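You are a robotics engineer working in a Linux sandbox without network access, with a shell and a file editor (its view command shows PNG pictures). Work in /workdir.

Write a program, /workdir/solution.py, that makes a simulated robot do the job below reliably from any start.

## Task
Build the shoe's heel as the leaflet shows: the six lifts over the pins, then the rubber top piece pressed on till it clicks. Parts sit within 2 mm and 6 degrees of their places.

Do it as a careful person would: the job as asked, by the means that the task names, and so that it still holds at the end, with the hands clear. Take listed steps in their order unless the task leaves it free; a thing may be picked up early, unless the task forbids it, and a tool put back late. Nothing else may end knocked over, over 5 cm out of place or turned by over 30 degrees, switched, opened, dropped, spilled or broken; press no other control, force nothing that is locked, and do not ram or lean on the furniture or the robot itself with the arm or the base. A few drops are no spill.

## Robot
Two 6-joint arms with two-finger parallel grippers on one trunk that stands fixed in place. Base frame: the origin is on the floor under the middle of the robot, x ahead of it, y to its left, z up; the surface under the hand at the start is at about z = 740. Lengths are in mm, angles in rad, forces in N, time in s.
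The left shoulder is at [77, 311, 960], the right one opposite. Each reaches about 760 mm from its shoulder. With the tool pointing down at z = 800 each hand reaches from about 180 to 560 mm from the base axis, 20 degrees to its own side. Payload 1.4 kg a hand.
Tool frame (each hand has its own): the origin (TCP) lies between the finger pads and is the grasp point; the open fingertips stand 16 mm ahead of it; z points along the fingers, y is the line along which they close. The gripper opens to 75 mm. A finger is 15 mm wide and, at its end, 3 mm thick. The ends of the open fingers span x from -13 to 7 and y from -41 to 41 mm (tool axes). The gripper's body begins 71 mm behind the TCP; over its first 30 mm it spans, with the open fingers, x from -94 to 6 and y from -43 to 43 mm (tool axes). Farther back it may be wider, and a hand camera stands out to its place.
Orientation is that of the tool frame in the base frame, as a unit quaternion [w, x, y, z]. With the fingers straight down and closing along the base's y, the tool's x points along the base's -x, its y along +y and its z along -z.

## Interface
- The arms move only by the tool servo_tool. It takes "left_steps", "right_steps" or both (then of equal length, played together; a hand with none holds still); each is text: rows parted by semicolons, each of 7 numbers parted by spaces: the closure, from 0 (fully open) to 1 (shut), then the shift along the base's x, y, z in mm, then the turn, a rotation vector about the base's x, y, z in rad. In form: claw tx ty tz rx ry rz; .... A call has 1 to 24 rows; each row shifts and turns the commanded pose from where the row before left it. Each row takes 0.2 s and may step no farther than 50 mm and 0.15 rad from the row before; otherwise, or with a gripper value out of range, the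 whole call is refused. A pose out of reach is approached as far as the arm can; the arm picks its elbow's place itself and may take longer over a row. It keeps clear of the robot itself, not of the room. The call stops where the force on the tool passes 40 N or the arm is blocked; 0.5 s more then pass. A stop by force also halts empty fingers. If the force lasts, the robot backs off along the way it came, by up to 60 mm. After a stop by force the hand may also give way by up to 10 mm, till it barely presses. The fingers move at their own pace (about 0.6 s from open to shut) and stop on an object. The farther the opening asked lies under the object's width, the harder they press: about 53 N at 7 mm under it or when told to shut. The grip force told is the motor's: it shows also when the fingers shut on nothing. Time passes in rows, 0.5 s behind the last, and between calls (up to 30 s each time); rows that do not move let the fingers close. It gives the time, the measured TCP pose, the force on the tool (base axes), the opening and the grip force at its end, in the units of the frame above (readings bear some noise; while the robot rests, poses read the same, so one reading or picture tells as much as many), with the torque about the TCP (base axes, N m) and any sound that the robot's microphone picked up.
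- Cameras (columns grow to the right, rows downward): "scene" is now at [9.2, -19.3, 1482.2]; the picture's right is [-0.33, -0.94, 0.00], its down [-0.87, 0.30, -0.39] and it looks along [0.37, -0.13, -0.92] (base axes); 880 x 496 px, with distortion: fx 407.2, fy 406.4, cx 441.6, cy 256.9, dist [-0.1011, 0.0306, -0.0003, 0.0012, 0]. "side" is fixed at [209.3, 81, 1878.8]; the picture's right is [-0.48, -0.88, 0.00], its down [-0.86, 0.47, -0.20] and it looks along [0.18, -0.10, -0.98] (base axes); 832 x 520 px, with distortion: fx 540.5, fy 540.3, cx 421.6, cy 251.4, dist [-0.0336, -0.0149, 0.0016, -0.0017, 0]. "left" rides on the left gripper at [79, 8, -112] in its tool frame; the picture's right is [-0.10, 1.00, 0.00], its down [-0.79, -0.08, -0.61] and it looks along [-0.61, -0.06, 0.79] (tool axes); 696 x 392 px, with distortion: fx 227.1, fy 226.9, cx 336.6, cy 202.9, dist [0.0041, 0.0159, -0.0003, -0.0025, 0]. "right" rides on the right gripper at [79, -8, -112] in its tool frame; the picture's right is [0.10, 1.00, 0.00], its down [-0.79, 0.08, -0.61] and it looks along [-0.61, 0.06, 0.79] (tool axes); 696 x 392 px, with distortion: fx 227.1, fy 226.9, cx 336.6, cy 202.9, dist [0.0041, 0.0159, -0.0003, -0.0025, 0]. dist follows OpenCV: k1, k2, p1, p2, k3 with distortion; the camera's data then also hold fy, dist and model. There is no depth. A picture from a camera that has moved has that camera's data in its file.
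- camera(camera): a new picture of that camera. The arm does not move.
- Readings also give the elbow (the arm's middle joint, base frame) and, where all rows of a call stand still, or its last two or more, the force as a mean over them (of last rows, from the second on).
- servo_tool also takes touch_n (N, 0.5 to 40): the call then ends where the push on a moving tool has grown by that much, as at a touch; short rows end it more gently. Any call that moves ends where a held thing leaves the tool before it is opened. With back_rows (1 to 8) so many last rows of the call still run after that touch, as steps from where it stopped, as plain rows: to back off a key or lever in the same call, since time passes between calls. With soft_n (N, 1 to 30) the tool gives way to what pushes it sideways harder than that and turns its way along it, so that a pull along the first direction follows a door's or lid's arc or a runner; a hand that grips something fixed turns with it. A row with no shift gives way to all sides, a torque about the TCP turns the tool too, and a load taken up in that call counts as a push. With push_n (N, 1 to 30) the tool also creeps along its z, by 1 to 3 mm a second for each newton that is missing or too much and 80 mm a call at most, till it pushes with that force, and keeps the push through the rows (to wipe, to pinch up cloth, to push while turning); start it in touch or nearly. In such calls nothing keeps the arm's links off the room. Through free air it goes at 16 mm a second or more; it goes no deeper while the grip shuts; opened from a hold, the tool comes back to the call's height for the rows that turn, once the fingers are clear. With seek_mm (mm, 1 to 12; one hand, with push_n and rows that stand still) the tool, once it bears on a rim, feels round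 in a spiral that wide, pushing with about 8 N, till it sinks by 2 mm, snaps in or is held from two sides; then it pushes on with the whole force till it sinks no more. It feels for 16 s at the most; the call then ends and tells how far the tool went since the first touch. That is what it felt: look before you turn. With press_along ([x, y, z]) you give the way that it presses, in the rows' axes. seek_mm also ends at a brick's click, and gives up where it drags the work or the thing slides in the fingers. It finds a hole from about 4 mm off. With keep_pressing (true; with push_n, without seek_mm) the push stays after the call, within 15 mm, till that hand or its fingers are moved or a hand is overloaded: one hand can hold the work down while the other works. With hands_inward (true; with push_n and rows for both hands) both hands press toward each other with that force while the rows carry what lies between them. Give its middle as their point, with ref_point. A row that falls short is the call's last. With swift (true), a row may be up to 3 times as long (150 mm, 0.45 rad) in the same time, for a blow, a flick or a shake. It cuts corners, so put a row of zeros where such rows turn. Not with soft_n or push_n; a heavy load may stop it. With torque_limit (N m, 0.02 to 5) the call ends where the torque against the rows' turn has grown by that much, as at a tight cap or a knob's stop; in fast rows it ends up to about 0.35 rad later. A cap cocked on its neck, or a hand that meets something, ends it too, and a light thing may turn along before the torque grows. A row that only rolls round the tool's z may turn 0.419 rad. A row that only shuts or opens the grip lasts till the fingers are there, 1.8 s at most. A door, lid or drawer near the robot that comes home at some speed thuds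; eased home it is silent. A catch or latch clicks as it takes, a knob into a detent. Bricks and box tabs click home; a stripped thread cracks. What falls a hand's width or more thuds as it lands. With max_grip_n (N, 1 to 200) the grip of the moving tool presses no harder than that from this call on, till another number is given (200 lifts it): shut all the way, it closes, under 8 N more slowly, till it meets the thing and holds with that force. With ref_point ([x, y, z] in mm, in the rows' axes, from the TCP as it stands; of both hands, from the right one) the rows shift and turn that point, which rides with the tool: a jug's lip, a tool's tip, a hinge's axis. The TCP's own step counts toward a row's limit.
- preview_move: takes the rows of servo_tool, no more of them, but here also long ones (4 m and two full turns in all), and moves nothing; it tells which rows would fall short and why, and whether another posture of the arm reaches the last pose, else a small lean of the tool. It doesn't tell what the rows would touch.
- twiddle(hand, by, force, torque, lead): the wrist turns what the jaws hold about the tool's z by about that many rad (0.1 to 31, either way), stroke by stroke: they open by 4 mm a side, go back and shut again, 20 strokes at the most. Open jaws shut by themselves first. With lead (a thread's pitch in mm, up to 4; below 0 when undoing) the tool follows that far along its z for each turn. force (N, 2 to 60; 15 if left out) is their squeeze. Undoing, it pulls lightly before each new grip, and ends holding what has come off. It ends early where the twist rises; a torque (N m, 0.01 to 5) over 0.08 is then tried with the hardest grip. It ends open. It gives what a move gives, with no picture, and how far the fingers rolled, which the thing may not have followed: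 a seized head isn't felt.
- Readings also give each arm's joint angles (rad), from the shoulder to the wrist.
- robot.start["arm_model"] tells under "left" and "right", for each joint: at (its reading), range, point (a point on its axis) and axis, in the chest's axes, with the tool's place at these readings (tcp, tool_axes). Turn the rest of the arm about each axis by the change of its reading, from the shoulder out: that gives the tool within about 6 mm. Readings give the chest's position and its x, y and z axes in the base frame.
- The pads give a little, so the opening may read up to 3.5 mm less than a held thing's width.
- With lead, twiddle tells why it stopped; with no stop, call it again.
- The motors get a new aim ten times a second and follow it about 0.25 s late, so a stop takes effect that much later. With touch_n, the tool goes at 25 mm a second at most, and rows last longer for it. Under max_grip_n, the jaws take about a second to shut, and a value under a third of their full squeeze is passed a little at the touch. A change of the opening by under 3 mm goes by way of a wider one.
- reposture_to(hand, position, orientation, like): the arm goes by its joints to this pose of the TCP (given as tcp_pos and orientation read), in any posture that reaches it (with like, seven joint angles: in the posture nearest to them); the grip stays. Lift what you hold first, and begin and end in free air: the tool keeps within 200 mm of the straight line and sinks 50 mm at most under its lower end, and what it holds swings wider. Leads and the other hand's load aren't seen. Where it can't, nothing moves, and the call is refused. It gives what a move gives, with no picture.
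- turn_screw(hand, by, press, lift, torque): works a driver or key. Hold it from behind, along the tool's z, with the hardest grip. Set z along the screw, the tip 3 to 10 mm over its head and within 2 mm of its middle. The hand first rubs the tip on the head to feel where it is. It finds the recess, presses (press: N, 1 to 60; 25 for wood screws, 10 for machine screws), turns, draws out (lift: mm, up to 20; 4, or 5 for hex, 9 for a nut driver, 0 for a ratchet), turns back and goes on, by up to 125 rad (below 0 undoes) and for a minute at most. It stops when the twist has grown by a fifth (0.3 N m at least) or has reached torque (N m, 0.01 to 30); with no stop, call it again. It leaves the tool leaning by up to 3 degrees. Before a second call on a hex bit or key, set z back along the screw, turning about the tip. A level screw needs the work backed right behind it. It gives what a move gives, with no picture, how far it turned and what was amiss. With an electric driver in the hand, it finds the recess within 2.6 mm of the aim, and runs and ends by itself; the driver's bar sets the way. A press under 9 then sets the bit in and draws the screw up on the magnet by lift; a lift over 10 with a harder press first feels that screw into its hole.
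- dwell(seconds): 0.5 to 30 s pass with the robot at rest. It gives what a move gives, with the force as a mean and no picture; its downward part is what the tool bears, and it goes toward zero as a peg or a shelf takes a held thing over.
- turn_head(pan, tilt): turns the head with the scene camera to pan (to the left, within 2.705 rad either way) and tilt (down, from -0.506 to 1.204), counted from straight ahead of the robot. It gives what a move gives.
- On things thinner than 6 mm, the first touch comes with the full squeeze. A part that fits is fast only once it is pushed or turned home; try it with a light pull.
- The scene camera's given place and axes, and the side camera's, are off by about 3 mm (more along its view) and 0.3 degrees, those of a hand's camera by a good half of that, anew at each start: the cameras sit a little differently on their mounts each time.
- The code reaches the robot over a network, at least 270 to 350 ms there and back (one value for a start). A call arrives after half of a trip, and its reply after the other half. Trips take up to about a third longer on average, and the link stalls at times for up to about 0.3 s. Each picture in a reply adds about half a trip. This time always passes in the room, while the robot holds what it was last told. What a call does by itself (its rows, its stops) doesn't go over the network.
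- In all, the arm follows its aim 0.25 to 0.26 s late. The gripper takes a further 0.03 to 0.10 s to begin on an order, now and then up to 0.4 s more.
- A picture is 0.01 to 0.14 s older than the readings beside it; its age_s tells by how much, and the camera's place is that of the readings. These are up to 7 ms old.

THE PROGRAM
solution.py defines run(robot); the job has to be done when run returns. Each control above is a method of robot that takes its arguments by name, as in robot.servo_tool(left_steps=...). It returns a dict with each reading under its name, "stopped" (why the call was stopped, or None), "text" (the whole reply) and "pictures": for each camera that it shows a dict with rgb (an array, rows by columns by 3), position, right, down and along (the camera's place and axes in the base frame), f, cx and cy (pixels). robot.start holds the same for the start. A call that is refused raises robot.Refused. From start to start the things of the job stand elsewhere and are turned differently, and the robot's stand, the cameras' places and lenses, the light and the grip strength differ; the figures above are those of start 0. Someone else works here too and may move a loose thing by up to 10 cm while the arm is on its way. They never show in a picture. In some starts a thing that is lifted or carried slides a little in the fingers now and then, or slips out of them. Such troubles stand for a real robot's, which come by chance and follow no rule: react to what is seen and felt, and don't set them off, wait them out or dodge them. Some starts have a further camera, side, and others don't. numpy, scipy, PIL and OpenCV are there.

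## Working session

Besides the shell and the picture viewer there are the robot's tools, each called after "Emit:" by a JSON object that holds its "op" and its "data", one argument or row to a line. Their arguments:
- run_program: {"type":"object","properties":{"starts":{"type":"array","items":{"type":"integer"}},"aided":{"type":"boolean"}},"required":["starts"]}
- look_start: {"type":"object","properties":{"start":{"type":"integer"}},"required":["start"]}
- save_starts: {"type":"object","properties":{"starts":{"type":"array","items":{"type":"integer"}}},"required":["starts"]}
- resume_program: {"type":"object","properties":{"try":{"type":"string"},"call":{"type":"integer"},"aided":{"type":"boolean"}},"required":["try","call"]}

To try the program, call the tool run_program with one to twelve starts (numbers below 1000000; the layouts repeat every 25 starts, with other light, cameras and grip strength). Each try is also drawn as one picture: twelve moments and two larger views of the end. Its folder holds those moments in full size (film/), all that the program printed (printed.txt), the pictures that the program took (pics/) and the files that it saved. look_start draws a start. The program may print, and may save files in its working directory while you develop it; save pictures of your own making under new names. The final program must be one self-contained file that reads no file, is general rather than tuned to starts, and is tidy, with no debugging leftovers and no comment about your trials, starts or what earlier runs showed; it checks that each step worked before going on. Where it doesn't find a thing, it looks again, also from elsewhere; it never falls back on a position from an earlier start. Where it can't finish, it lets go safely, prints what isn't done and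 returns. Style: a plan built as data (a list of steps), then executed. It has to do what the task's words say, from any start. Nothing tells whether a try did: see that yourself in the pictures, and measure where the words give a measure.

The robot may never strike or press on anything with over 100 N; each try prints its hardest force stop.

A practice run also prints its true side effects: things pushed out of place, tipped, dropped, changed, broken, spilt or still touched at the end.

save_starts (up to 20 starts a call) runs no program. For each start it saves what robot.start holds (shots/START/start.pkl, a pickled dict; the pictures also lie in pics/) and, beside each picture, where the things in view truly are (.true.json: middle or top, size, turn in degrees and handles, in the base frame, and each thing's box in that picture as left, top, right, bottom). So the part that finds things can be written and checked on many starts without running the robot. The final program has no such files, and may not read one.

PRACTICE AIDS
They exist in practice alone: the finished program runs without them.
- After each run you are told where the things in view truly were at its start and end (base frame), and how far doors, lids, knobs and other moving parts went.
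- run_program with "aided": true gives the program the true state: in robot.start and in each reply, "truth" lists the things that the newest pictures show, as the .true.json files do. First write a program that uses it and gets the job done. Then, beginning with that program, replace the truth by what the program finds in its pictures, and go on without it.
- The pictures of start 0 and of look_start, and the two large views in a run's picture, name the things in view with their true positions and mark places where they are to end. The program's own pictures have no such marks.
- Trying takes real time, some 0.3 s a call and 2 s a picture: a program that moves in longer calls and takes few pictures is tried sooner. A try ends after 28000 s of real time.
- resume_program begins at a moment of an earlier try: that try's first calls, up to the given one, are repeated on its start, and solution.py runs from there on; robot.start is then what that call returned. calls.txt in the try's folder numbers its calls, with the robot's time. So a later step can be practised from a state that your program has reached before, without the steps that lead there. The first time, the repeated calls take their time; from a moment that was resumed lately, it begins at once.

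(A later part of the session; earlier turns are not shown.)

```bash
cd /workdir; cat src/1_vision.py
```

```text
"""Build a stacked shoe heel: six lifts over two pins, then the rubber top piece.

The head camera finds the shoe and the parts. The hand cameras fit edge models of them, so that
every grasp and every alignment is measured from the hand itself. The right arm reaches the pins;
the left arm lays the parts of its side on the mat for it.

Poses are 4 x 4 matrices in the base frame, in mm. The shoe's frame lies on the heel seat midway
between the pins, a part's frame on its underside midway between its holes; x points to the toe.
"""
from collections import namedtuple

import cv2
import numpy as np
from scipy.interpolate import CubicSpline
from scipy.ndimage import gaussian_filter1d
from scipy.spatial import ConvexHull
from scipy.spatial.transform import Rotation

TABLE_Z = 740.0
BLOCK_Z = 758.0
SEAT_Z = 859.0
PIN_X = 12.0
PIN_HEIGHT = 40.0
LIFT_THICKNESS = 6.0


# ---------------------------------------------------------------- geometry

def pose_of(position=(0, 0, 0), roll=0.0, pitch=0.0, yaw=0.0):
    pose = np.eye(4)
    pose[:3, :3] = Rotation.from_euler("xyz", [roll, pitch, yaw], degrees=True).as_matrix()
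    pose[:3, 3] = position
    return pose


def angles_of(pose):
    return Rotation.from_matrix(pose[:3, :3]).as_euler("xyz", degrees=True)


def inverse(pose):
    return np.linalg.inv(pose)


def transform(pose, points):
    return np.asarray(points, float) @ pose[:3, :3].T + pose[:3, 3]


def shifted(pose, shift):
    return pose_of(shift) @ pose


def nudged(pose, twist):
    """The pose moved by a shift and a rotation vector given in its own axes."""
    step = pose_of(twist[:3])
    step[:3, :3] = Rotation.from_rotvec(twist[3:]).as_matrix()
    return pose @ step


def twist_between(start, end):
    step = inverse(start) @ end
    return np.r_[step[:3, 3], Rotation.from_matrix(step[:3, :3]).as_rotvec()]


def unit(vectors):
    return vectors / (np.linalg.norm(vectors, axis=-1, keepdims=True) + 1e-12)


def at_height(points, z):
    return np.c_[points[:, :2], np.full(len(points), z)]


# ---------------------------------------------------------------- pictures

class View:
    """A picture with its camera."""

    def __init__(self, picture):
        self.rgb = np.asarray(picture["rgb"], np.float32)
        self.eye = np.array(picture["position"], float)
        axes = np.array([picture["right"], picture["down"], picture["along"]])
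        self.axes = Rotation.from_matrix(axes).as_matrix()
        self.focal = np.array([picture["f"], picture.get("fy", picture["f"])])
        self.centre = np.array([picture["cx"], picture["cy"]])
        self.lens = np.array(picture.get("dist", np.zeros(5)), float)
        self.cache = {}

    def project(self, points):
        local = (points - self.eye) @ self.axes.T
        depth = np.maximum(local[..., 2], 1.0)
        x, y = local[..., 0] / depth, local[..., 1] / depth
        k1, k2, p1, p2, k3 = self.lens
        r = x * x + y * y
        gain = 1 + r * (k1 + r * (k2 + r * k3))
        bent = np.stack([x * gain + 2 * p1 * x * y + p2 * (r + 2 * x * x),
                         y * gain + p1 * (r + 2 * y * y) + 2 * p2 * x * y], -1)
        return bent * self.focal + self.centre

    def ray(self, pixel):
        matrix = np.array([[self.focal[0], 0, self.centre[0]], [0, self.focal[1], self.centre[1]], [0, 0, 1]])
        flat = cv2.undistortPoints(np.array(pixel, float).reshape(1, 1, 2), matrix, self.lens).ravel()
        return unit(np.r_[flat, 1] @ self.axes)

    def shows(self, pixels, border=4):
        size = np.array(self.rgb.shape[1::-1])
        return ((pixels > border) & (pixels < size - 1 - border)).all(-1)

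    def sample(self, pixels):
        grid = pixels.astype(np.float32).reshape(len(pixels), -1, 2)
        colours = cv2.remap(self.rgb, grid, None, cv2.INTER_CUBIC, borderMode=cv2.BORDER_REPLICATE)
        return np.maximum(colours, 0).reshape(*pixels.shape[:-1], 3)

    def tint(self, colours):
        """Red, blue and brightness on a log scale, against the green mat in the same picture."""
        if "mat" not in self.cache:
            pixels = self.rgb[::3, ::3].reshape(-1, 3)
            greenness = np.log(pixels[:, 1] + 8) - np.log(pixels[:, [0, 2]] + 8).mean(1)
            green = (greenness > 0.1) & (pixels[:, 1] > pixels.max(1) * 0.97) & (pixels[:, 1] > 45)
            self.cache["mat"] = np.median(pixels[green] if green.sum() > 100 else pixels, 0)
        level = np.log(colours + 8) - np.log(self.cache["mat"] + 8)
        return np.stack([level[..., 0] - level[..., 1], level[..., 2] - level[..., 1], level.mean(-1)], -1)

    def edge_map(self, direction):
        """How clearly each pixel lies on an edge whose normal has this one of twelve directions."""
        if "slopes" not in self.cache:
            smooth = cv2.GaussianBlur(self.rgb, (0, 0), 1.0)
            self.cache["slopes"] = np.gradient(smooth, axis=1), np.gradient(smooth, axis=0)
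        if direction not in self.cache:
            dx, dy = self.cache["slopes"]
            c, s = np.cos(direction * np.pi / 12), np.sin(direction * np.pi / 12)
            across = np.linalg.norm(dx * np.float32(c) + dy * np.float32(s), axis=2)
            along = np.linalg.norm(dy * np.float32(c) - dx * np.float32(s), axis=2)
            clear = np.maximum(across - 1.5 * along, 0)
            self.cache[direction] = np.pad(clear / (clear + 6), SEARCH_LIMIT)
        return self.cache[direction]

    def covered(self, pixels, bodies, margin):
        """Which pixels lie on, or within the margin of, any of these convex bodies."""
        hit = np.zeros(len(pixels), bool)
        for body in bodies:
            sides = ConvexHull(self.project(body)).equations
            hit |= (pixels @ sides[:, :2].T + sides[:, 2]).max(1) < margin
        return hit


# ---------------------------------------------------------------- models

def edge_set(points, tangents, weights, contrast=(0, 0, 0)):
    """Rows of point, tangent, weight and, where it is known, the change of colour going outwards."""
    columns = (points, tangents, np.reshape(weights, (-1, 1)), unit(np.array(contrast, float)))
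    return np.hstack([np.broadcast_to(column, (len(points), np.shape(column)[-1])) for column in columns])


def colour_of(tint):
    """The usual colour of something with this tint."""
    red, blue, brightness = tint
    return np.array([93, 120, 93]) * np.exp(np.array([red, 0, blue]) + brightness - (red + blue) / 3)


class Part:
    """A D-shaped slab. The layer counts from the heel seat; each is a little smaller than the last."""

    FRONT = 29.0
    HOLE_RADIUS = 2.9

    def __init__(self, name, layer, tint, thickness=LIFT_THICKNESS, pierced=True):
        self.name, self.layer, self.tint = name, layer, np.array(tint)
        self.thickness, self.pierced = thickness, pierced
        self.width = 58.0 - 2.4 * layer
        self.back = self.FRONT - (60.0 - 1.7 * layer)
        self.seat = LIFT_THICKNESS * layer
        self.depth = PIN_HEIGHT - self.seat
        self.bias = 0.5 if pierced else 1.7
        radius = self.width / 2
        hub = self.back + radius
        arc = np.linspace(np.pi / 2, 3 * np.pi / 2, 49)
        side = hub + (self.FRONT - hub) * np.linspace(0.08, 0.9, 10)
        front = radius * np.linspace(-0.92, 0.92, 30)
        self.rim = at_height(np.vstack([np.c_[hub + radius * np.cos(arc), radius * np.sin(arc)],
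                                        np.c_[side, np.full(10, -radius)], np.c_[np.full(30, self.FRONT), front],
                                        np.c_[side, np.full(10, radius)]]), 0)
        self.outward = at_height(np.vstack([np.c_[np.cos(arc), np.sin(arc)], np.tile([0, -1], (10, 1)),
                                            np.tile([1, 0], (30, 1)), np.tile([0, 1], (10, 1))]), 0)
        self.run = np.cross([0, 0, 1], self.outward)
        outline = np.vstack([self.rim[:49:4], [[self.FRONT, -radius, 0], [self.FRONT, radius, 0]]])
        self.body = np.vstack([outline, at_height(outline, thickness)])
        self.face = np.array([[x, y, thickness] for x in (-6, 0, 6, 18) for y in (-12, -8, 8, 12)])

    def edges(self, view, pose):
        """The edges that this view shows, in the part's frame."""
        eye = transform(inverse(pose), view.eye)
        facing = ((eye - self.rim) * self.outward).sum(1) / np.linalg.norm(eye)
        apparent = facing * self.thickness * view.focal[0] / np.linalg.norm(eye)
        sets = [edge_set(self.rim + [0, 0, self.thickness], self.run, np.where(facing <= 0, 1, 0.15 * (apparent > 4))),
                edge_set(self.rim, self.run, facing > 0)]
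        if self.pierced:
            angles = np.arange(12) * np.pi / 6
            ring = np.c_[np.cos(angles), np.sin(angles), np.zeros(12)]
            sets += [edge_set(self.HOLE_RADIUS * ring + [x, 0, self.thickness], np.cross([0, 0, 1], ring), 0.7)
                     for x in (-PIN_X, PIN_X)]
        return np.vstack(sets)


class Shoe:
    """The upturned shoe on its base plate, with the parts that are on it so far."""

    # The sole's rim from the left of the shank round the heel to the right of the shank.
    SOLE = np.array([
        [120, 40.69, 36.04], [100, 38.38, 29.45], [80, 35.77, 18.25], [60, 33.68, 7.13], [45, 32.59, 1.43],
        [30, 31.71, 0], [15, 31.07, 0], [0, 29.49, 0], [-11.13, 26.87, 0], [-21.03, 21.03, 0],
        [-28.35, 11.74, 0], [-30.91, 0, 0], [-28.35, -11.74, 0], [-21.03, -21.03, 0], [-11.13, -26.87, 0],
        [0, -29.52, 0], [15, -30.3, 0], [30, -29.15, 0], [45, -27.72, 1.43], [60, -25.94, 7.13],
        [80, -26.76, 18.25], [100, -30.24, 29.45], [120, -37.69, 36.04]])
    SOLE_THICKNESS = 3.6
    SOLE_TINT = (0.55, -0.25, 0.5)
    PLATE_X, PLATE_Y, PLATE_Z, PLATE_ROUNDING = (-38.95, 221.05), 65.0, (-113.9, -105.2), 2.8
    PIN_RADIUS = 2.4

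    def __init__(self):
        self.stack = []
        length = np.r_[0, np.cumsum(np.linalg.norm(np.diff(self.SOLE, axis=0), axis=1))]
        curve = CubicSpline(length, self.SOLE)
        steps = np.linspace(0, length[-1], 180)
        self.rim, self.run = curve(steps), unit(curve(steps, 1))
        upper = np.vstack([self.SOLE, [[190, 48, 40], [190, -48, 40]]])
        self.body = np.vstack([upper, upper * [1, 0.9, 1] - [0, 0, 50], [[0, 25, -105], [0, -25, -105]]])

    def edges(self, view, pose):
        """The edges that this view shows, in the shoe's frame."""
        eye = transform(inverse(pose), view.eye)
        stack = [transform(pose, part.body + [0, 0, part.seat]) for part in self.stack]
        sole, plate = self.sole_edges(eye), self.plate_edges(eye)
        for edges, blockers in ((sole, stack), (plate, stack + [transform(pose, self.body)])):
            edges[view.covered(view.project(transform(pose, edges[:, :3])), blockers, 2.0), 6] = 0
        return np.vstack([sole, plate, self.pin_edges(eye), *self.stack_edges(eye)])

    def sole_edges(self, eye):
        facing = (unit(eye - self.rim) * np.cross(self.run, [0, 0, 1])).sum(1)
        seam = abs(self.rim[:, 1]) < 7
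        upper = np.where((facing <= 0) | (abs(self.rim[:, 1]) < 4), 1.0, 0.3 * (facing > 0.4) * ~seam)
        darker = -colour_of(self.SOLE_TINT)
        return np.vstack([edge_set(self.rim, self.run, upper, darker),
                          edge_set(self.rim - [0, 0, self.SOLE_THICKNESS], self.run, (facing > 0) & ~seam, darker)])

    def plate_edges(self, eye):
        radius = self.PLATE_ROUNDING
        near, far, half = self.PLATE_X[0] + radius, self.PLATE_X[1] - radius, self.PLATE_Y - radius
        corners = np.array([[near, half, 0], [near, -half, 0], [far, -half, 0], [far, half, 0]])
        sets = []
        for start, end in zip(corners, np.roll(corners, -1, 0)):
            run = unit(end - start)
            outward = np.cross(run, [0, 0, 1])
            height = self.PLATE_Z[0] + radius if (eye - start) @ outward > 0 else self.PLATE_Z[1] - radius
            axis = start + np.outer(np.linspace(0.04, 0.96, 36), end - start) + [0, 0, height]
            sideways = unit(np.cross(run, eye - axis))
            sets.append(edge_set(axis + radius * sideways * np.sign(sideways @ outward)[:, None], run, 1.0))
        return np.vstack(sets)

    def pin_edges(self, eye):
        heights = np.linspace(3, PIN_HEIGHT - 6, 12)
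        sideways = self.PIN_RADIUS * unit(np.array([-eye[1], eye[0] + PIN_X, 0]))
        axis = np.c_[np.full(12, -PIN_X), np.zeros(12), heights]
        bare = heights > LIFT_THICKNESS * len(self.stack) + 2
        return np.vstack([edge_set(axis + side * sideways, [0, 0, 1], PINW * bare) for side in (-1, 1)])

    def stack_edges(self, eye):
        below = self.SOLE_TINT
        for part in self.stack:
            points = at_height(part.rim, part.seat)
            facing = (unit(eye - points) * part.outward).sum(1)
            yield edge_set(points, part.run, STACKW * (facing > 0.15), colour_of(below) - colour_of(part.tint))
            below = part.tint


class OpenFingers:
    """The outline of the open fingers as their own hand's camera sees it, in the tool's frame."""

    def edges(self, view, pose):
        along = np.linspace(0.06, 1, 16)[:, None]
        sets = [edge_set(np.array([[8.2, 38.2, 11.3], [8.2, 39.8, 11.3]]), [0, 1, 0], 1.0)]
        for tip, root, bow in np.array([[[-8.0, 37.5, 11.3], [-35.9, 37.5, -30], [-1.2, 0, 0]],
                                        [[8.2, 40.1, 11.3], [8.2, 50.45, -30], [0, -2.2, 0]]]):
            sets.append(edge_set(tip + along * (root - tip) + 4 * along * (1 - along) * bow, unit(root - tip), 1.0))
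        finger = np.vstack(sets)
        return np.vstack([finger, finger * [1, -1, 1, 1, -1, 1, 1, 1, 1, 1]])

STACKW=0.7;PINW=0.5

# ---------------------------------------------------------------- fitting models to pictures

SEARCH_LIMIT = 80
GAMMA = 2.0
Fit = namedtuple("Fit", "pose support")


def visible_edges(view, model, pose, blockers):
    """The model's edges that can be seen, with their pixels and their outward normals there."""
    edges = model.edges(view, pose)
    edges = edges[edges[:, 6] > 0]
    pixels = view.project(transform(pose, edges[:, :3]))
    along = unit(view.project(transform(pose, edges[:, :3] + 0.2 * edges[:, 3:6])) - pixels)
    keep = view.shows(pixels) & ~view.covered(pixels, blockers, 3.0)
    return edges[keep], pixels[keep], along[keep, ::-1] * [-1, 1]


def nearest_edges(view, pixels, normals, contrasts, reach):
    """Offset along each normal to a strong edge of the right kind close by, and that edge's strength."""
    step = 0.25
    offsets = np.arange(-reach - 2, reach + 2 + step / 2, step)
    along = normals[:, ::-1] * [-1, 1]
    grid = (pixels[:, None, None] + offsets[None, :, None, None] * normals[:, None, None]
            + np.array([-1, 0, 1])[None, None, :, None] * along[:, None, None])
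    profiles = view.sample(grid).mean(2) + 4
    level = profiles.mean(1, keepdims=True)
    light = level * (profiles / level) ** GAMMA / GAMMA
    change = gaussian_filter1d(light, 0.6 / step, axis=1, order=1) / step
    slope = np.where(contrasts.any(1)[:, None], np.maximum((change * contrasts[:, None]).sum(2), 0),
                     np.linalg.norm(change, axis=2))
    peak = (slope >= np.roll(slope, 1, 1)) & (slope > np.roll(slope, -1, 1)) & (abs(offsets) <= reach)
    merit = peak * np.sqrt(slope) * np.exp(-(offsets / reach) ** 2)
    best = np.clip(merit.argmax(1), 1, len(offsets) - 2)
    before, top, after = (slope[np.arange(len(best)), best + i] for i in (-1, 0, 1))
    fine = np.clip(0.5 * (before - after) / np.minimum(before - 2 * top + after, -1e-6), -1, 1)
    return offsets[best] + step * fine, top * peak.any(1)


def refine(view, model, guess, spread, blockers=(), reaches=(4, 3, 2, 1.5, 1.5)):
    """Fit the model's pose to the picture's edges. The spread (mm, degrees) tells how sure the guess is."""
    stiffness = 0.5 / np.r_[spread[:3], np.radians(spread[3:])]
    pose, support = guess, 0.0
    for reach in reaches:
        edges, pixels, normals = visible_edges(view, model, pose, blockers)
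        if len(edges) < 20:
            return Fit(pose, 0.0)
        points, weights = edges[:, :3], edges[:, 6]
        offsets, strength = nearest_edges(view, pixels, normals, edges[:, 7:], reach)
        pull = np.stack([((view.project(transform(pose, points + 0.1 * axis)) - pixels) * normals).sum(1) / 0.1
                         for axis in np.eye(3)], 1)
        jacobian = np.c_[pull, np.cross(points, pull)]
        trust = strength ** 2 / (strength ** 2 + 25)
        drift, twist = twist_between(guess, pose), np.zeros(6)
        for scale in np.array([0.8, 0.5, 0.3, 0.2, 0.2]) * reach:
            weight = weights * trust / (1 + ((offsets - jacobian @ twist) / scale) ** 2)
            normal = jacobian.T @ (jacobian * weight[:, None]) + np.diag(stiffness ** 2)
            twist = np.linalg.solve(normal, jacobian.T @ (weight * offsets) - stiffness ** 2 * drift)
        pose = nudged(pose, twist)
        support = np.average(trust * np.exp(-((offsets - jacobian @ twist) / 0.6) ** 2), weights=weights)
    return Fit(pose, support)


def search(view, model, guesses, reach, spread, blockers=(), keep=4):
    """Slide each guess over the picture by up to reach pixels, and refine the best matches."""
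    matches = []
    for guess in guesses:
        edges, pixels, normals = visible_edges(view, model, guess, blockers)
        if len(pixels) < 20:
            continue
        directions = np.round(np.arctan2(normals[:, 1], normals[:, 0]) * 12 / np.pi).astype(int) % 12
        size = 2 * reach + 1
        score = np.zeros((size, size), np.float32)
        corners = np.round(pixels).astype(int) + SEARCH_LIMIT - reach
        for (x, y), direction, weight in zip(corners, directions, edges[:, 6] / edges[:, 6].sum()):
            score += np.float32(weight) * view.edge_map(direction)[y:y + size, x:x + size]
        _, value, _, spot = cv2.minMaxLoc(score)
        matches.append((value, guess, np.array(spot) - reach))
    fits = [Fit(guesses[0], 0.0)]
    for _, guess, slide in sorted(matches, key=lambda match: -match[0])[:keep]:
        origin = guess[:3, 3]
        moved = view.eye + view.ray(view.project(origin) + slide) * np.linalg.norm(origin - view.eye)
        fits.append(refine(view, model, shifted(guess, moved - origin), spread, blockers))
    return max(fits, key=lambda fit: fit.support)


def variations(view, pose, depths, turns, rolls=(0,), pitches=(0,)):
    """The pose moved along the line of sight and turned about its own axes."""
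    sight = unit(pose[:3, 3] - view.eye)
    return [shifted(pose, depth * sight) @ pose_of(roll=roll, pitch=pitch, yaw=turn)
            for depth in depths for turn in turns for roll in rolls for pitch in pitches]


def tint_distance(tints, part):
    return np.linalg.norm((tints - part.tint) * [1, 1, 0.35], axis=-1)


def face_tint(view, part, pose):
    return view.tint(np.median(view.sample(view.project(transform(pose, part.face))), 0))


def survey_shoe(view, shoe):
    """Find the shoe in a picture from the head."""
    guesses = [pose_of((x, y, SEAT_Z), yaw=yaw)
               for x in (440, 540) for y in (-150, 0, 150) for yaw in range(-42, 43, 6)]
    rough = search(view, shoe, guesses, 60, (30, 30, 30, 0.5, 0.5, 10))
    sight = rough.pose[:3, 3] - view.eye
    level = pose_of(view.eye + sight * (SEAT_Z - view.eye[2]) / sight[2], yaw=angles_of(rough.pose)[2])
    return search(view, shoe, variations(view, level, (0,), range(-6, 7, 2)), 6, (30, 30, 2, 0.3, 0.3, 10))


def survey_part(view, part, blockers):
    """Find a loose part in a picture from the head: spots of its colour first, then its outline."""
    height = BLOCK_Z + part.thickness
    x, y = np.meshgrid(np.arange(130, 760, 2.0), np.arange(-620, 620, 2.0), indexing="ij")
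    places = np.stack([x, y, np.full_like(x, height)], -1)
    pixels = view.project(places)
    tints = view.tint(cv2.GaussianBlur(view.sample(pixels), (0, 0), 1.0))
    likeness = (np.exp(-(tint_distance(tints, part) / 0.13) ** 2) * view.shows(pixels)).astype(np.float32)
    spots = cv2.GaussianBlur(likeness, (0, 0), 5) - cv2.GaussianBlur(likeness, (0, 0), 15)
    fits = [Fit(np.eye(4), 0.0)]
    for _ in range(4):
        _, value, _, spot = cv2.minMaxLoc(spots)
        if value < 0.12:
            break
        cv2.circle(spots, spot, 20, 0, -1)
        middle = pose_of(places[spot[1], spot[0]])
        offset = pose_of((-(part.FRONT + part.back) / 2, 0, -part.thickness))
        guesses = [middle @ pose_of(yaw=yaw) @ offset for yaw in range(0, 360, 10)]
        fit = search(view, part, guesses, 6, (20, 20, 0.2, 0.2, 0.2, 20), blockers)
        mismatch = tint_distance(face_tint(view, part, fit.pose), part)
        if view.shows(view.project(transform(fit.pose, part.body))).all():
            fits.append(Fit(fit.pose, fit.support * np.exp(-(mismatch / 0.25) ** 2)))
    return max(fits, key=lambda fit: fit.support)


BROWN = Part("brown lift", 0, (0.52, -0.05, -0.39))
CREAM = Part("cream lift", 1, (0.26, 0.00, 0.71))
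RED = Part("red lift", 2, (1.13, 0.05, -0.17))
BLUE = Part("blue lift", 3, (-0.12, 0.57, -0.01))
GREEN = Part("green lift", 4, (-0.09, -0.14, -0.21))
ORANGE = Part("orange lift", 5, (0.75, -0.56, 0.12))
RUBBER = Part("rubber top piece", 6, (0.23, 0.14, -0.68), thickness=8.5, pierced=False)
PARTS = (BROWN, CREAM, RED, BLUE, GREEN, ORANGE, RUBBER)
```

```bash
cd /workdir; cat src/2_motion.py; cat dev/hook.py
```

```text
# ---------------------------------------------------------------- the arms

FULL_OPENING = 75.0
FINGERTIP = np.array([7.0, 0.0, 16.0])
HAND_DOWN = np.diag([-1.0, 1.0, -1.0, 1.0])


def leaning(lean, yaw=0.0, position=(0, 0, 0)):
    """A tool pose: fingers down, then leaning forward, then turned about the vertical."""
    return pose_of(position, pitch=-lean, yaw=yaw) @ HAND_DOWN


class Kinematics:
    """Tells whether an arm reaches a pose with room to spare in every joint."""

    JOINTS = [0, 1, 3, 4, 5, 6]

    def __init__(self, model, chest):
        self.rest = np.array(model["at"])[self.JOINTS]
        self.limits = np.array(model["range"])[self.JOINTS] + [0.15, -0.15]
        self.limits[2, 0] = 0.8
        self.points = np.array(model["point"])[self.JOINTS] + chest
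        self.axes = unit(np.array(model["axis"])[self.JOINTS])
        self.tool = pose_of(np.array(model["tcp"]) + chest)
        self.tool[:3, :3] = Rotation.from_matrix(np.array(model["tool_axes"]).T).as_matrix()

    def reaches(self, target):
        joints = np.clip(self.rest, *self.limits.T)
        for _ in range(40):
            chain, axes, points = np.eye(4), [], []
            turns = Rotation.from_rotvec(self.axes * (joints - self.rest)[:, None]).as_matrix()
            for axis, point, turn in zip(self.axes, self.points, turns):
                axes.append(chain[:3, :3] @ axis)
                points.append(transform(chain, point))
                chain = chain @ np.block([[turn, (point - turn @ point)[:, None]], [np.zeros(3), 1]])
            tool = chain @ self.tool
            error = motion_between(tool, target) * [1, 1, 1, 200, 200, 200]
            if np.linalg.norm(error) < 1:
                return True
            jacobian = np.c_[np.cross(axes, tool[:3, 3] - points), 200 * np.array(axes)].T
            step = np.linalg.solve(jacobian.T @ jacobian + 25 * np.eye(6), jacobian.T @ error)
            joints = np.clip(joints + step / max(1, abs(step).max() / 0.4), *self.limits.T)
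        return False


def motion_between(start, end):
    """The shift and the rotation vector, in the base's axes, that lead from one pose to another."""
    turn = Rotation.from_matrix(end[:3, :3] @ start[:3, :3].T).as_rotvec()
    return np.r_[end[:3, 3] - start[:3, 3], turn]


def moved(pose, motion):
    result = shifted(pose, motion[:3])
    result[:3, :3] = Rotation.from_rotvec(motion[3:]).as_matrix() @ pose[:3, :3]
    return result


def circling(poses, radii):
    """The poses, each shifted sideways by its radius, a quarter turn further round than the last."""
    return [shifted(pose, radius * np.array([np.cos(index * np.pi / 2), np.sin(index * np.pi / 2), 0]))
            for index, (pose, radius) in enumerate(zip(poses, radii))]


class Setback(Exception):
    """Something did not go as planned."""


class Arm:
    """One arm with its gripper and camera. Its aim is the commanded pose, which the tool trails."""

    def __init__(self, robot, side):
        self.robot, self.side = robot, side
        self.reading = robot.start
        self.aim = self.tool
        self.closure = 0.0
        self.camera_error = np.zeros(3)
        self.hold = None
        self.sounds = ""
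        self.parked = leaning(0, 0, (260, 460 if side == "left" else -460, 1020))
        self.reaches = Kinematics(robot.start["arm_model"][side], robot.start["chest position"]).reaches

    @property
    def tool(self):
        w, x, y, z = self.reading[self.side + "_orientation"]
        pose = pose_of(self.reading[self.side + "_tcp_pos"])
        pose[:3, :3] = Rotation.from_quat([x, y, z, w]).as_matrix()
        return pose

    @property
    def opening(self):
        return self.reading[self.side + "_gripper_width"]

    def play(self, poses, **options):
        """Move the aim through these poses, one a row."""
        for first in range(0, len(poses), 24):
            rows = []
            for pose in poses[first:first + 24]:
                rows.append(" ".join(f"{value:.5f}" for value in (self.closure, *motion_between(self.aim, pose))))
                self.aim = pose
            self.reading = self.robot.servo_tool(**{self.side + "_steps": "; ".join(rows)}, **options)
            self.sounds += " " + (self.reading.get("heard") or "")
            if self.reading["stopped"]:
                self.aim = self.tool
                raise Setback(f"the {self.side} arm stopped: {self.reading['stopped']}")

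    def path(self, targets, pace):
        """Poses along straight lines from the aim through the targets, slowing down at the end."""
        poses = [self.aim]
        for target in targets:
            start, whole = poses[-1], motion_between(poses[-1], target)
            count = int(max(np.linalg.norm(whole[:3]) / pace, np.linalg.norm(whole[3:]) / 0.1)) + 1
            poses += [moved(start, whole * (index + 1) / count) for index in range(count)]
        return poses[1:-1] + [moved(poses[-1], 0.3 * motion_between(poses[-1], poses[-2])), poses[-1]]

    def go(self, *targets, pace=25.0):
        """Move through free air."""
        self.play(self.path(targets, pace))
        if np.linalg.norm(motion_between(self.aim, self.tool)[:3]) > 8:
            print('   OFF AIM', motion_between(self.aim, self.tool))  #dbg
            self.aim = self.tool

    def settle(self, target, tries=4):
        """Bring the tool itself to the target. A closing spiral works the joints' friction out."""
        for _ in range(tries):
            self.play(self.path([target], 10.0) + circling([target] * 11, np.linspace(3.5, 0, 11)))
            miss = motion_between(target, self.tool)
            self.aim = moved(self.aim, 0.8 * miss)
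            print('   settle', miss[:3])  #dbg
            if np.linalg.norm(miss[:3] * [1, 1, 0.7]) < 1.0:
                break

    def sway(self, target, radius):
        """Move the aim to a target close by, going once round it."""
        self.play(circling([target] * 5, [radius] * 4 + [0]))

    def lower(self, depth):
        """Sink until something bears the tool, by this depth at the most. Tells whether anything does."""
        lag = self.tool[2, 3] - self.aim[2, 3]
        for _ in range(int(depth / 4)):
            self.play([shifted(self.aim, (0, 0, -2)), shifted(self.aim, (0, 0, -4))])
            if self.tool[2, 3] - self.aim[2, 3] > lag + 5:
                return True
        return False

    def set_opening(self, opening):
        self.closure = float(np.clip(1 - opening / FULL_OPENING, 0, 1))
        self.play([self.aim] * 3)

    def look(self):
        view = View(self.robot.camera(camera=self.side)["pictures"][self.side])
        view.eye += self.tool[:3, :3] @ self.camera_error
        return view

    def calibrate(self):
        """Find from the open fingers how the camera sits on its mount."""
        view = self.look()
        fit = search(view, OpenFingers(), variations(view, self.tool, (-3, 0, 3), (0,)), 8, (3, 3, 3, 0.1, 0.1, 0.1))
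        if fit.support > 0.4:
            self.camera_error -= twist_between(self.tool, fit.pose)[:3]
        print('mount', self.side, self.camera_error, fit.support)  #dbg

    def gripper(self):
        """The two fingers and the gripper's body as convex bodies."""
        half = self.opening / 2
        finger = np.array([[9, half - 1.5, 17], [-5, half - 1.5, 17], [9, half + 4, 17], [-50, half - 1.5, -55],
                           [9, half - 1.5, -72], [9, half + 27, -52], [9, half + 27, -72], [-90, half, -72]])
        body = np.array([[x, y, z] for x in (-94, 9) for y in (-66, 66) for z in (-100, -66)])
        return [transform(self.tool, points) for points in (finger, finger * [1, -1, 1], body)]



# ---- dev only
import pickle, os, sys
np.set_printoptions(precision=2,suppress=True,linewidth=200)
TRUTH={}
def truth(name):
    t=TRUTH.get(name.split()[0])
    return '' if t is None else 'true %s %.0f %s'%(t['centre'],(t['yaw']+270)%360-180,t['tilt'])
def fmt(T): return '%s %s'%(T[:3,3],angles_of(T).round(1))
class Proxy:
    def __init__(s,robot,replay=None,upto=0):
        s.r=robot; s.count=0; s.upto=upto; s.Refused=getattr(robot,'Refused',Exception)
        s.old=pickle.load(open(replay,'rb')) if replay else None
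        s.start=s.old[0][2] if replay else robot.start; s.log=[('start',{},s.start)]
    def __getattr__(s,name):
        def call(**kw):
            s.count+=1
            if s.count<=s.upto:
                n,k,r=s.old[s.count]
                assert n==name,(s.count,n,name)
            else: r=getattr(s.r,name)(**kw)
            s.log.append((name,kw,r))
            if name=='camera':
                TRUTH.clear(); TRUTH.update({t['name'].split()[0]:t for t in r.get('truth',[]) if 'tray' not in t['name']})
            for l in r.get('text','').split('\n'):
                if any(w in l for w in ('sound','click','thud','hear')): print('   SOUND',l)
            return r
        return call
_run=run
def run(robot):
    p=Proxy(robot,*globals().get('REPLAY',()))
    import io,contextlib
    buf=io.StringIO()
    try:
        with contextlib.redirect_stdout(buf): globals().get('EXP',_run)(p)
    finally:
        open('out.txt','w').write(buf.getvalue())
        print('\n'.join(l[:150] for l in buf.getvalue().split('\n') if l.startswith(('SETBACK','NOT','   SOUND','   OFF'))))
        print('end: calls',p.count,'t',[r['t'] for n,k,r in p.log if 't' in r][-1]); pickle.dump(p.log,open('log.pkl','wb'))
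```

```bash
cd /workdir; cat src/3_task.py
```

```text
# ---------------------------------------------------------------- the job

HEAD_POSES = ((0.0, 0.98), (0.0, 1.2), (0.5, 0.98), (-0.5, 0.98))
RELAY_SPOTS = ((320, 0), (300, -90), (290, 90), (300, -180))
HAND_POINTS = np.array([[x, side * y, z] for side in (-1, 1) for z, y, xs in (
    (16, 41, (-13, 7)), (-8, 45, (-25, 7)), (-32, 52, (-38, 7)), (-55, 63, (-50, 7)),
    (-71, 45, (-94, -60, -30, 7)), (-71, 15, (-94,)), (-105, 45, (-94, 7)), (-105, 15, (-94, 95))) for x in xs])


def grip_on(part, lean, turn=0):
    """The tool's pose in the frame of a part that it holds by the straight sides."""
    corner = (16.0 if turn else 5.0, 0, part.thickness - LIFT_THICKNESS)
    return leaning(lean, turn, corner) @ pose_of(-FINGERTIP)


def box_distance(points, low, high):
    return np.linalg.norm(np.maximum(np.maximum(low - points, points - high), 0), axis=1).min()


class Job:
    """The steps of the job, and what is known about the bench."""

    def __init__(self, robot):
        self.robot = robot
        self.left, self.right = Arm(robot, "left"), Arm(robot, "right")
        self.shoe = Shoe()
        self.shoe_pose = None
        self.heel = None
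        self.heel_seen = False
        self.lean = None
        self.loose = {}

    # Looking round

    def prepare(self):
        for arm in (self.right, self.left):
            arm.set_opening(FULL_OPENING)
            arm.go(arm.parked, pace=40)
            arm.calibrate()

    def head_views(self):
        for pan, tilt in HEAD_POSES:
            self.robot.turn_head(pan=pan, tilt=tilt)
            yield View(self.robot.camera(camera="scene")["pictures"]["scene"])

    def find_shoe(self):
        for view in self.head_views():
            fit = survey_shoe(view, self.shoe)
            print('shoe', fmt(fit.pose), fit.support)  #dbg
            if fit.support > 0.5:
                break
        else:
            raise Setback("the shoe is not to be seen")
        self.shoe_pose = self.heel = fit.pose
        for self.lean in range(20, 48, 4):
            if all(self.right.reaches(fit.pose @ pose_of((15, 0, z)) @ grip_on(BROWN, self.lean)) for z in (0, 75)):
                break
        print('lean', self.lean)  #dbg

    def locate(self, part):
        """Find this part from the head, and note where the other loose parts are."""
        for view in self.head_views():
            blockers = [transform(self.shoe_pose, self.shoe.body)]
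            fits = {other: survey_part(view, other, blockers) for other in PARTS[part.layer:]}
            self.loose = {other: fit.pose for other, fit in fits.items() if fit.support > 0.35}
            print('locate', part.name, fmt(fits[part].pose), '%.2f' % fits[part].support, truth(part.name))  #dbg
            if part in self.loose:
                return self.loose.pop(part)
        raise Setback(f"the {part.name} is not to be seen")

    def clearance(self, tool):
        """How far the open hand at this pose stays from the shoe and from the loose parts."""
        points = transform(tool, HAND_POINTS)
        near_shoe = transform(inverse(self.shoe_pose), points)
        return min([box_distance(near_shoe, (-32, -38, -120), (225, 45, 45)),
                    box_distance(near_shoe, (-39, -65, -120), (221, 65, -105))]
                   + [box_distance(transform(inverse(pose), points), part.body.min(0) - [0, 0, 20], part.body.max(0))
                      for part, pose in self.loose.items()])

    # Fetching a part

    def fetch(self, part):
        """Get the part into the right hand, by way of the mat if that hand cannot take it as it lies."""
        grip = grip_on(part, self.lean)
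        for _ in range(4):
            pose = self.locate(part)
            if self.can_work_at(self.right, pose @ grip) and self.clearance(pose @ grip) > 5:
                return self.pick(self.right, part, pose, grip)
            self.relay(part, pose)
        raise Setback(f"the right hand cannot take the {part.name}")

    @staticmethod
    def can_work_at(arm, tool):
        return arm.reaches(tool) and arm.reaches(shifted(tool, (0, 0, 55)))

    def relay_spot(self):
        def room(spot):
            return min([110] + [np.linalg.norm(pose[:2, 3] - spot) for pose in self.loose.values()])
        return (*max(RELAY_SPOTS, key=room), TABLE_Z)

    def relay(self, part, pose):
        """Lay the part on the mat, turned as nearly like the shoe as the arm allows."""
        spot, yaw = self.relay_spot(), angles_of(self.shoe_pose)[2]
        options = []
        for arm in (self.left, self.right):
            for turn in (0, 180):
                for lean in (20, 10, 30, 0, 40):
                    grip = grip_on(part, lean, turn)
                    if not self.can_work_at(arm, pose @ grip):
                        continue
                    crowding = max(0, 10 - self.clearance(pose @ grip))
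                    for miss in sorted(range(-150, 151, 30), key=abs):
                        place = pose_of(spot, yaw=yaw + miss)
                        if self.can_work_at(arm, place @ grip):
                            options.append((20 * crowding + abs(miss) + abs(lean - 20), arm, grip, place))
                            break
        if not options:
            raise Setback(f"the {part.name} is out of reach")
        cost, arm, grip, place = min(options, key=lambda option: option[0])
        print('relay', arm.side, cost, fmt(grip), fmt(place))  #dbg
        self.pick(arm, part, pose, grip)
        self.put_down(arm, place)

    def travel(self, arm, target, pace=35.0):
        """Go to the target by the lowest way that keeps clear of the shoe."""
        def raised(pose, level):
            return shifted(pose, (0, 0, max(0, level - pose[2, 3])))

        routes = [[target]]
        for level in SEAT_Z + np.array([0, 40, 80]):
            over_start, over_target = raised(arm.aim, level), raised(target, level)
            routes += [route for route in ([over_start, target], [over_target, target], [over_start, over_target, target])
                       if all(map(arm.reaches, route[:-1]))]
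        enough = min(22, self.clearance(arm.aim), self.clearance(target)) - 2
        arm.go(*max(routes, key=lambda route: min(enough, *map(self.clearance, arm.path(route, 15.0)))), pace=pace)

    def pick(self, arm, part, pose, grip):
        self.travel(arm, shifted(pose @ grip, (0, 0, 50)))
        pose = self.sight(arm, part, pose, wide=True)
        arm.go(shifted(pose @ grip, (0, 0, 14)), pace=10)
        pose = self.sight(arm, part, pose, wide=False)
        arm.settle(pose @ grip)
        arm.hold = inverse(arm.tool) @ pose
        arm.set_opening(0)
        arm.go(shifted(arm.aim, (0, 0, 35)), pace=12)
        self.check_grip(arm, part)

    def sight(self, arm, part, expected, wide):
        """The pose of a loose part as this hand's camera sees it."""
        view = arm.look()
        guesses = variations(view, expected, (-24, -12, 0, 12, 24) if wide else (-6, 0, 6), (-8, 0, 8))
        fit = search(view, part, guesses, 50 if wide else 16, (20, 20, 20, 4, 4, 10), arm.gripper())
        mismatch = tint_distance(face_tint(view, part, fit.pose), part)
        print('  sight', arm.side, fmt(fit.pose), '%.2f tint %.2f' % (fit.support, mismatch), truth(part.name))  #dbg
        if fit.support < 0.4 or mismatch > 0.5:
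            raise Setback(f"the {part.name} is not where it was seen")
        return fit.pose

    @staticmethod
    def check_grip(arm, part):
        if abs(arm.opening + 1.5 - part.width) > 3.5:
            raise Setback(f"the {part.name} is not held by its sides")

    def put_down(self, arm, place):
        tool = place @ inverse(arm.hold)
        self.travel(arm, shifted(tool, (0, 0, 50)), pace=25)
        arm.go(shifted(tool, (0, 0, 14)), pace=12)
        touched = arm.lower(40)
        print('  put down', touched, fmt(arm.tool @ arm.hold))  #dbg
        self.let_go(arm, 50)
        self.travel(arm, arm.parked)

    @staticmethod
    def let_go(arm, rise):
        arm.play(arm.path([shifted(arm.aim, (0, 0, arm.tool[2, 3] - arm.aim[2, 3] - 2))], 10.0))
        arm.hold = None
        arm.set_opening(FULL_OPENING)
        arm.go(shifted(arm.aim, (0, 0, rise)), pace=12)

    # Working at the heel. Places are measured from the pins' tips, in level axes along the shoe.

    @property
    def tips(self):
        return pose_of(transform(self.heel, (0, 0, PIN_HEIGHT)), yaw=angles_of(self.heel)[2])

    def over_pins(self, x, y, z):
        """The right tool's pose that holds its part at this place, lying like the heel seat."""
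        pose = self.heel.copy()
        pose[:3, 3] = transform(self.tips, (x, y, z))
        return pose @ inverse(self.right.hold)

    def offset(self):
        """The place of the part in the right hand."""
        return (inverse(self.tips) @ self.right.tool @ self.right.hold)[:3, 3]

    def find_heel(self, view, blockers, wide):
        if wide:
            guesses = variations(view, self.heel, (-12, 0, 12), (-4, 0, 4), (-4, 0, 4), (-4, 0, 4))
            fit = search(view, self.shoe, guesses, 40, (20, 20, 20, 5, 5, 6), blockers, keep=8)
        else:
            fit = refine(view, self.shoe, self.heel, (3, 3, 3, 2, 2, 2), blockers)
        print('  heel', fmt(fit.pose), '%.2f' % fit.support)  #dbg
        if fit.support < 0.5:
            raise Setback("the heel is not where it was seen")
        self.heel = fit.pose

    def measure(self, part, wide=False):
        """Measure, in one picture, how the part sits in the right hand and where the heel is."""
        arm = self.right
        self.check_grip(arm, part)
        view = arm.look()
        expected = arm.tool @ arm.hold
        guesses = variations(view, expected, (-5, 0, 5), (0,), pitches=(-8, 0, 8))
        fit = search(view, part, guesses, 16, (5, 5, 5, 4, 6, 4))
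        print('  hold %.1f' % arm.opening, fmt(inverse(expected) @ fit.pose), '%.2f' % fit.support, 'tip', transform(inverse(fit.pose) @ arm.tool, FINGERTIP))  #dbg
        if fit.support < 0.4:
            raise Setback(f"the {part.name} is not seen in the fingers")
        arm.hold = inverse(arm.tool) @ fit.pose
        self.find_heel(view, arm.gripper() + [transform(fit.pose, part.body)], wide)
        print('  rel', self.offset(), angles_of(inverse(self.heel) @ fit.pose).round(1), truth(part.name))  #dbg

    def carry(self, part):
        """Bring the part over the pins from behind the heel."""
        height = 18 if self.heel_seen else 35
        self.travel(self.right, self.over_pins(-75, 0, height), pace=25)
        self.right.go(self.over_pins(0, 0, height), pace=20)
        self.measure(part, wide=not self.heel_seen)
        self.heel_seen = True

    def thread(self, part):
        """Set the part on the pins' tips and slide it to and fro until they enter its holes."""
        for lanes in ((0, 0), (1, -1, 0)):
            self.right.settle(self.over_pins(0, 0, 6), tries=1)
            self.measure(part)
            if self.feel_for_holes(part, lanes):
                return
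            self.right.go(shifted(self.right.tool, (0, 0, 8)), pace=5)
        raise Setback(f"the {part.name} does not go onto the pins")

    def feel_for_holes(self, part, lanes):
        arm = self.right
        x, y, way = part.bias, 0.0, 1
        arm.settle(self.over_pins(x, y, 4), tries=3)
        print('   start', self.offset())  #dbg
        arm.play(circling([self.over_pins(x - 0.5, y, z) for z in np.linspace(3, -9, 17)], [2.0] * 8 + [3.0] * 8 + [0]))
        level = 0.0
        for lane in lanes:
            for _ in range(16):
                at = self.offset()
                print('   feel', np.array([x, y]), at, np.array(arm.reading['right_contact_force']))  #dbg
                if at[2] < -min(5.0, 0.6 * part.depth) or abs(x - at[0]) > 9:
                    return True
                if way * (at[0] - part.bias) > 3.5:
                    break
                if at[2] > level - 1.5:
                    x += 1.2 * way
                    y += 0.5 * (lane - at[1])
                level = at[2]
                arm.sway(self.over_pins(x, y, level - 7), 3.5)
            way = -way
        return False

    def seat(self, lift):
        """Guide the lift down the pins and let go of it."""
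        arm = self.right
        self.measure(lift)  #dbg
        x, y, z = self.offset()
        arm.play(arm.path([self.over_pins(x, y, min(z - 2, 3 - lift.depth))], 3.0))
        for _ in range(4):
            arm.sway(shifted(arm.aim, (0, 0, -5)), 2.5)
            print('  seat', self.offset(), -lift.depth, np.array(arm.reading['right_contact_force']))  #dbg
            if self.offset()[2] < 1.5 - lift.depth:
                break
        if self.offset()[2] > max(-5.0, 4 - lift.depth):
            raise Setback(f"the {lift.name} sticks on the pins")
        self.let_go(arm, 30)

    def press(self, top):
        """Push the top piece down until it clicks."""
        arm = self.right
        self.measure(top)  #dbg
        x, y, z = self.offset()
        for depth in range(10, 75, 6):
            if "snap" in arm.sounds or "click" in arm.sounds:
                return self.let_go(arm, 30)
            arm.play(arm.path([self.over_pins(x, y, z - depth)], 4.0))
            print('  press', depth, self.offset(), np.array(arm.reading['right_contact_force']))  #dbg
        raise Setback(f"the {top.name} does not click")

    def check(self, part):
        """See that the part lies in its place on the heel."""
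        arm = self.right
        view = arm.look()
        self.shoe.stack.append(part)
        self.find_heel(view, arm.gripper(), False)
        place = self.heel @ pose_of((0, 0, part.seat))
        fit = search(view, part, [place], 12, (1, 1, 10, 3, 3, 2), arm.gripper())
        print('  SEATED', fmt(inverse(place) @ fit.pose), '%.2f' % fit.support, 'tint %.2f' % tint_distance(face_tint(view, part, fit.pose), part), truth(part.name))  #dbg
        arm.go(self.tips @ pose_of((-40, 0, 40)) @ grip_on(part, self.lean))
        self.travel(arm, arm.parked)

    def recover(self):
        for arm in (self.right, self.left):
            if np.linalg.norm(arm.aim[:3, 3] - arm.parked[:3, 3]) < 20:
                continue
            arm.go(shifted(arm.aim, (0, 0, 45)), pace=12)
            arm.look()  #dbg
            if arm.hold is not None and arm.opening > 30:
                self.put_down(arm, pose_of(self.relay_spot()))
            else:
                arm.hold = None
                arm.set_opening(FULL_OPENING)
                self.travel(arm, arm.parked)


Step = namedtuple("Step", "action part")


def make_plan():
    plan = [Step(Job.prepare, None), Step(Job.find_shoe, None)]
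    for part in PARTS:
        fix = Job.seat if part.pierced else Job.press
        plan += [Step(action, part) for action in (Job.fetch, Job.carry, Job.thread, fix, Job.check)]
    return plan


def run(robot):
    job, plan = Job(robot), make_plan()
    index, setbacks = 0, 0
    while index < len(plan):
        action, part = plan[index]
        print('==', action.__name__, part and part.name, 'call', robot.count)  #dbg
        try:
            action(job, *[part] * (part is not None))
            index += 1
        except Setback as setback:
            print('SETBACK', robot.count, setback)
            setbacks += 1
            if setbacks > 5:
                return
            job.recover()
            index = [step.part for step in plan].index(part)
```

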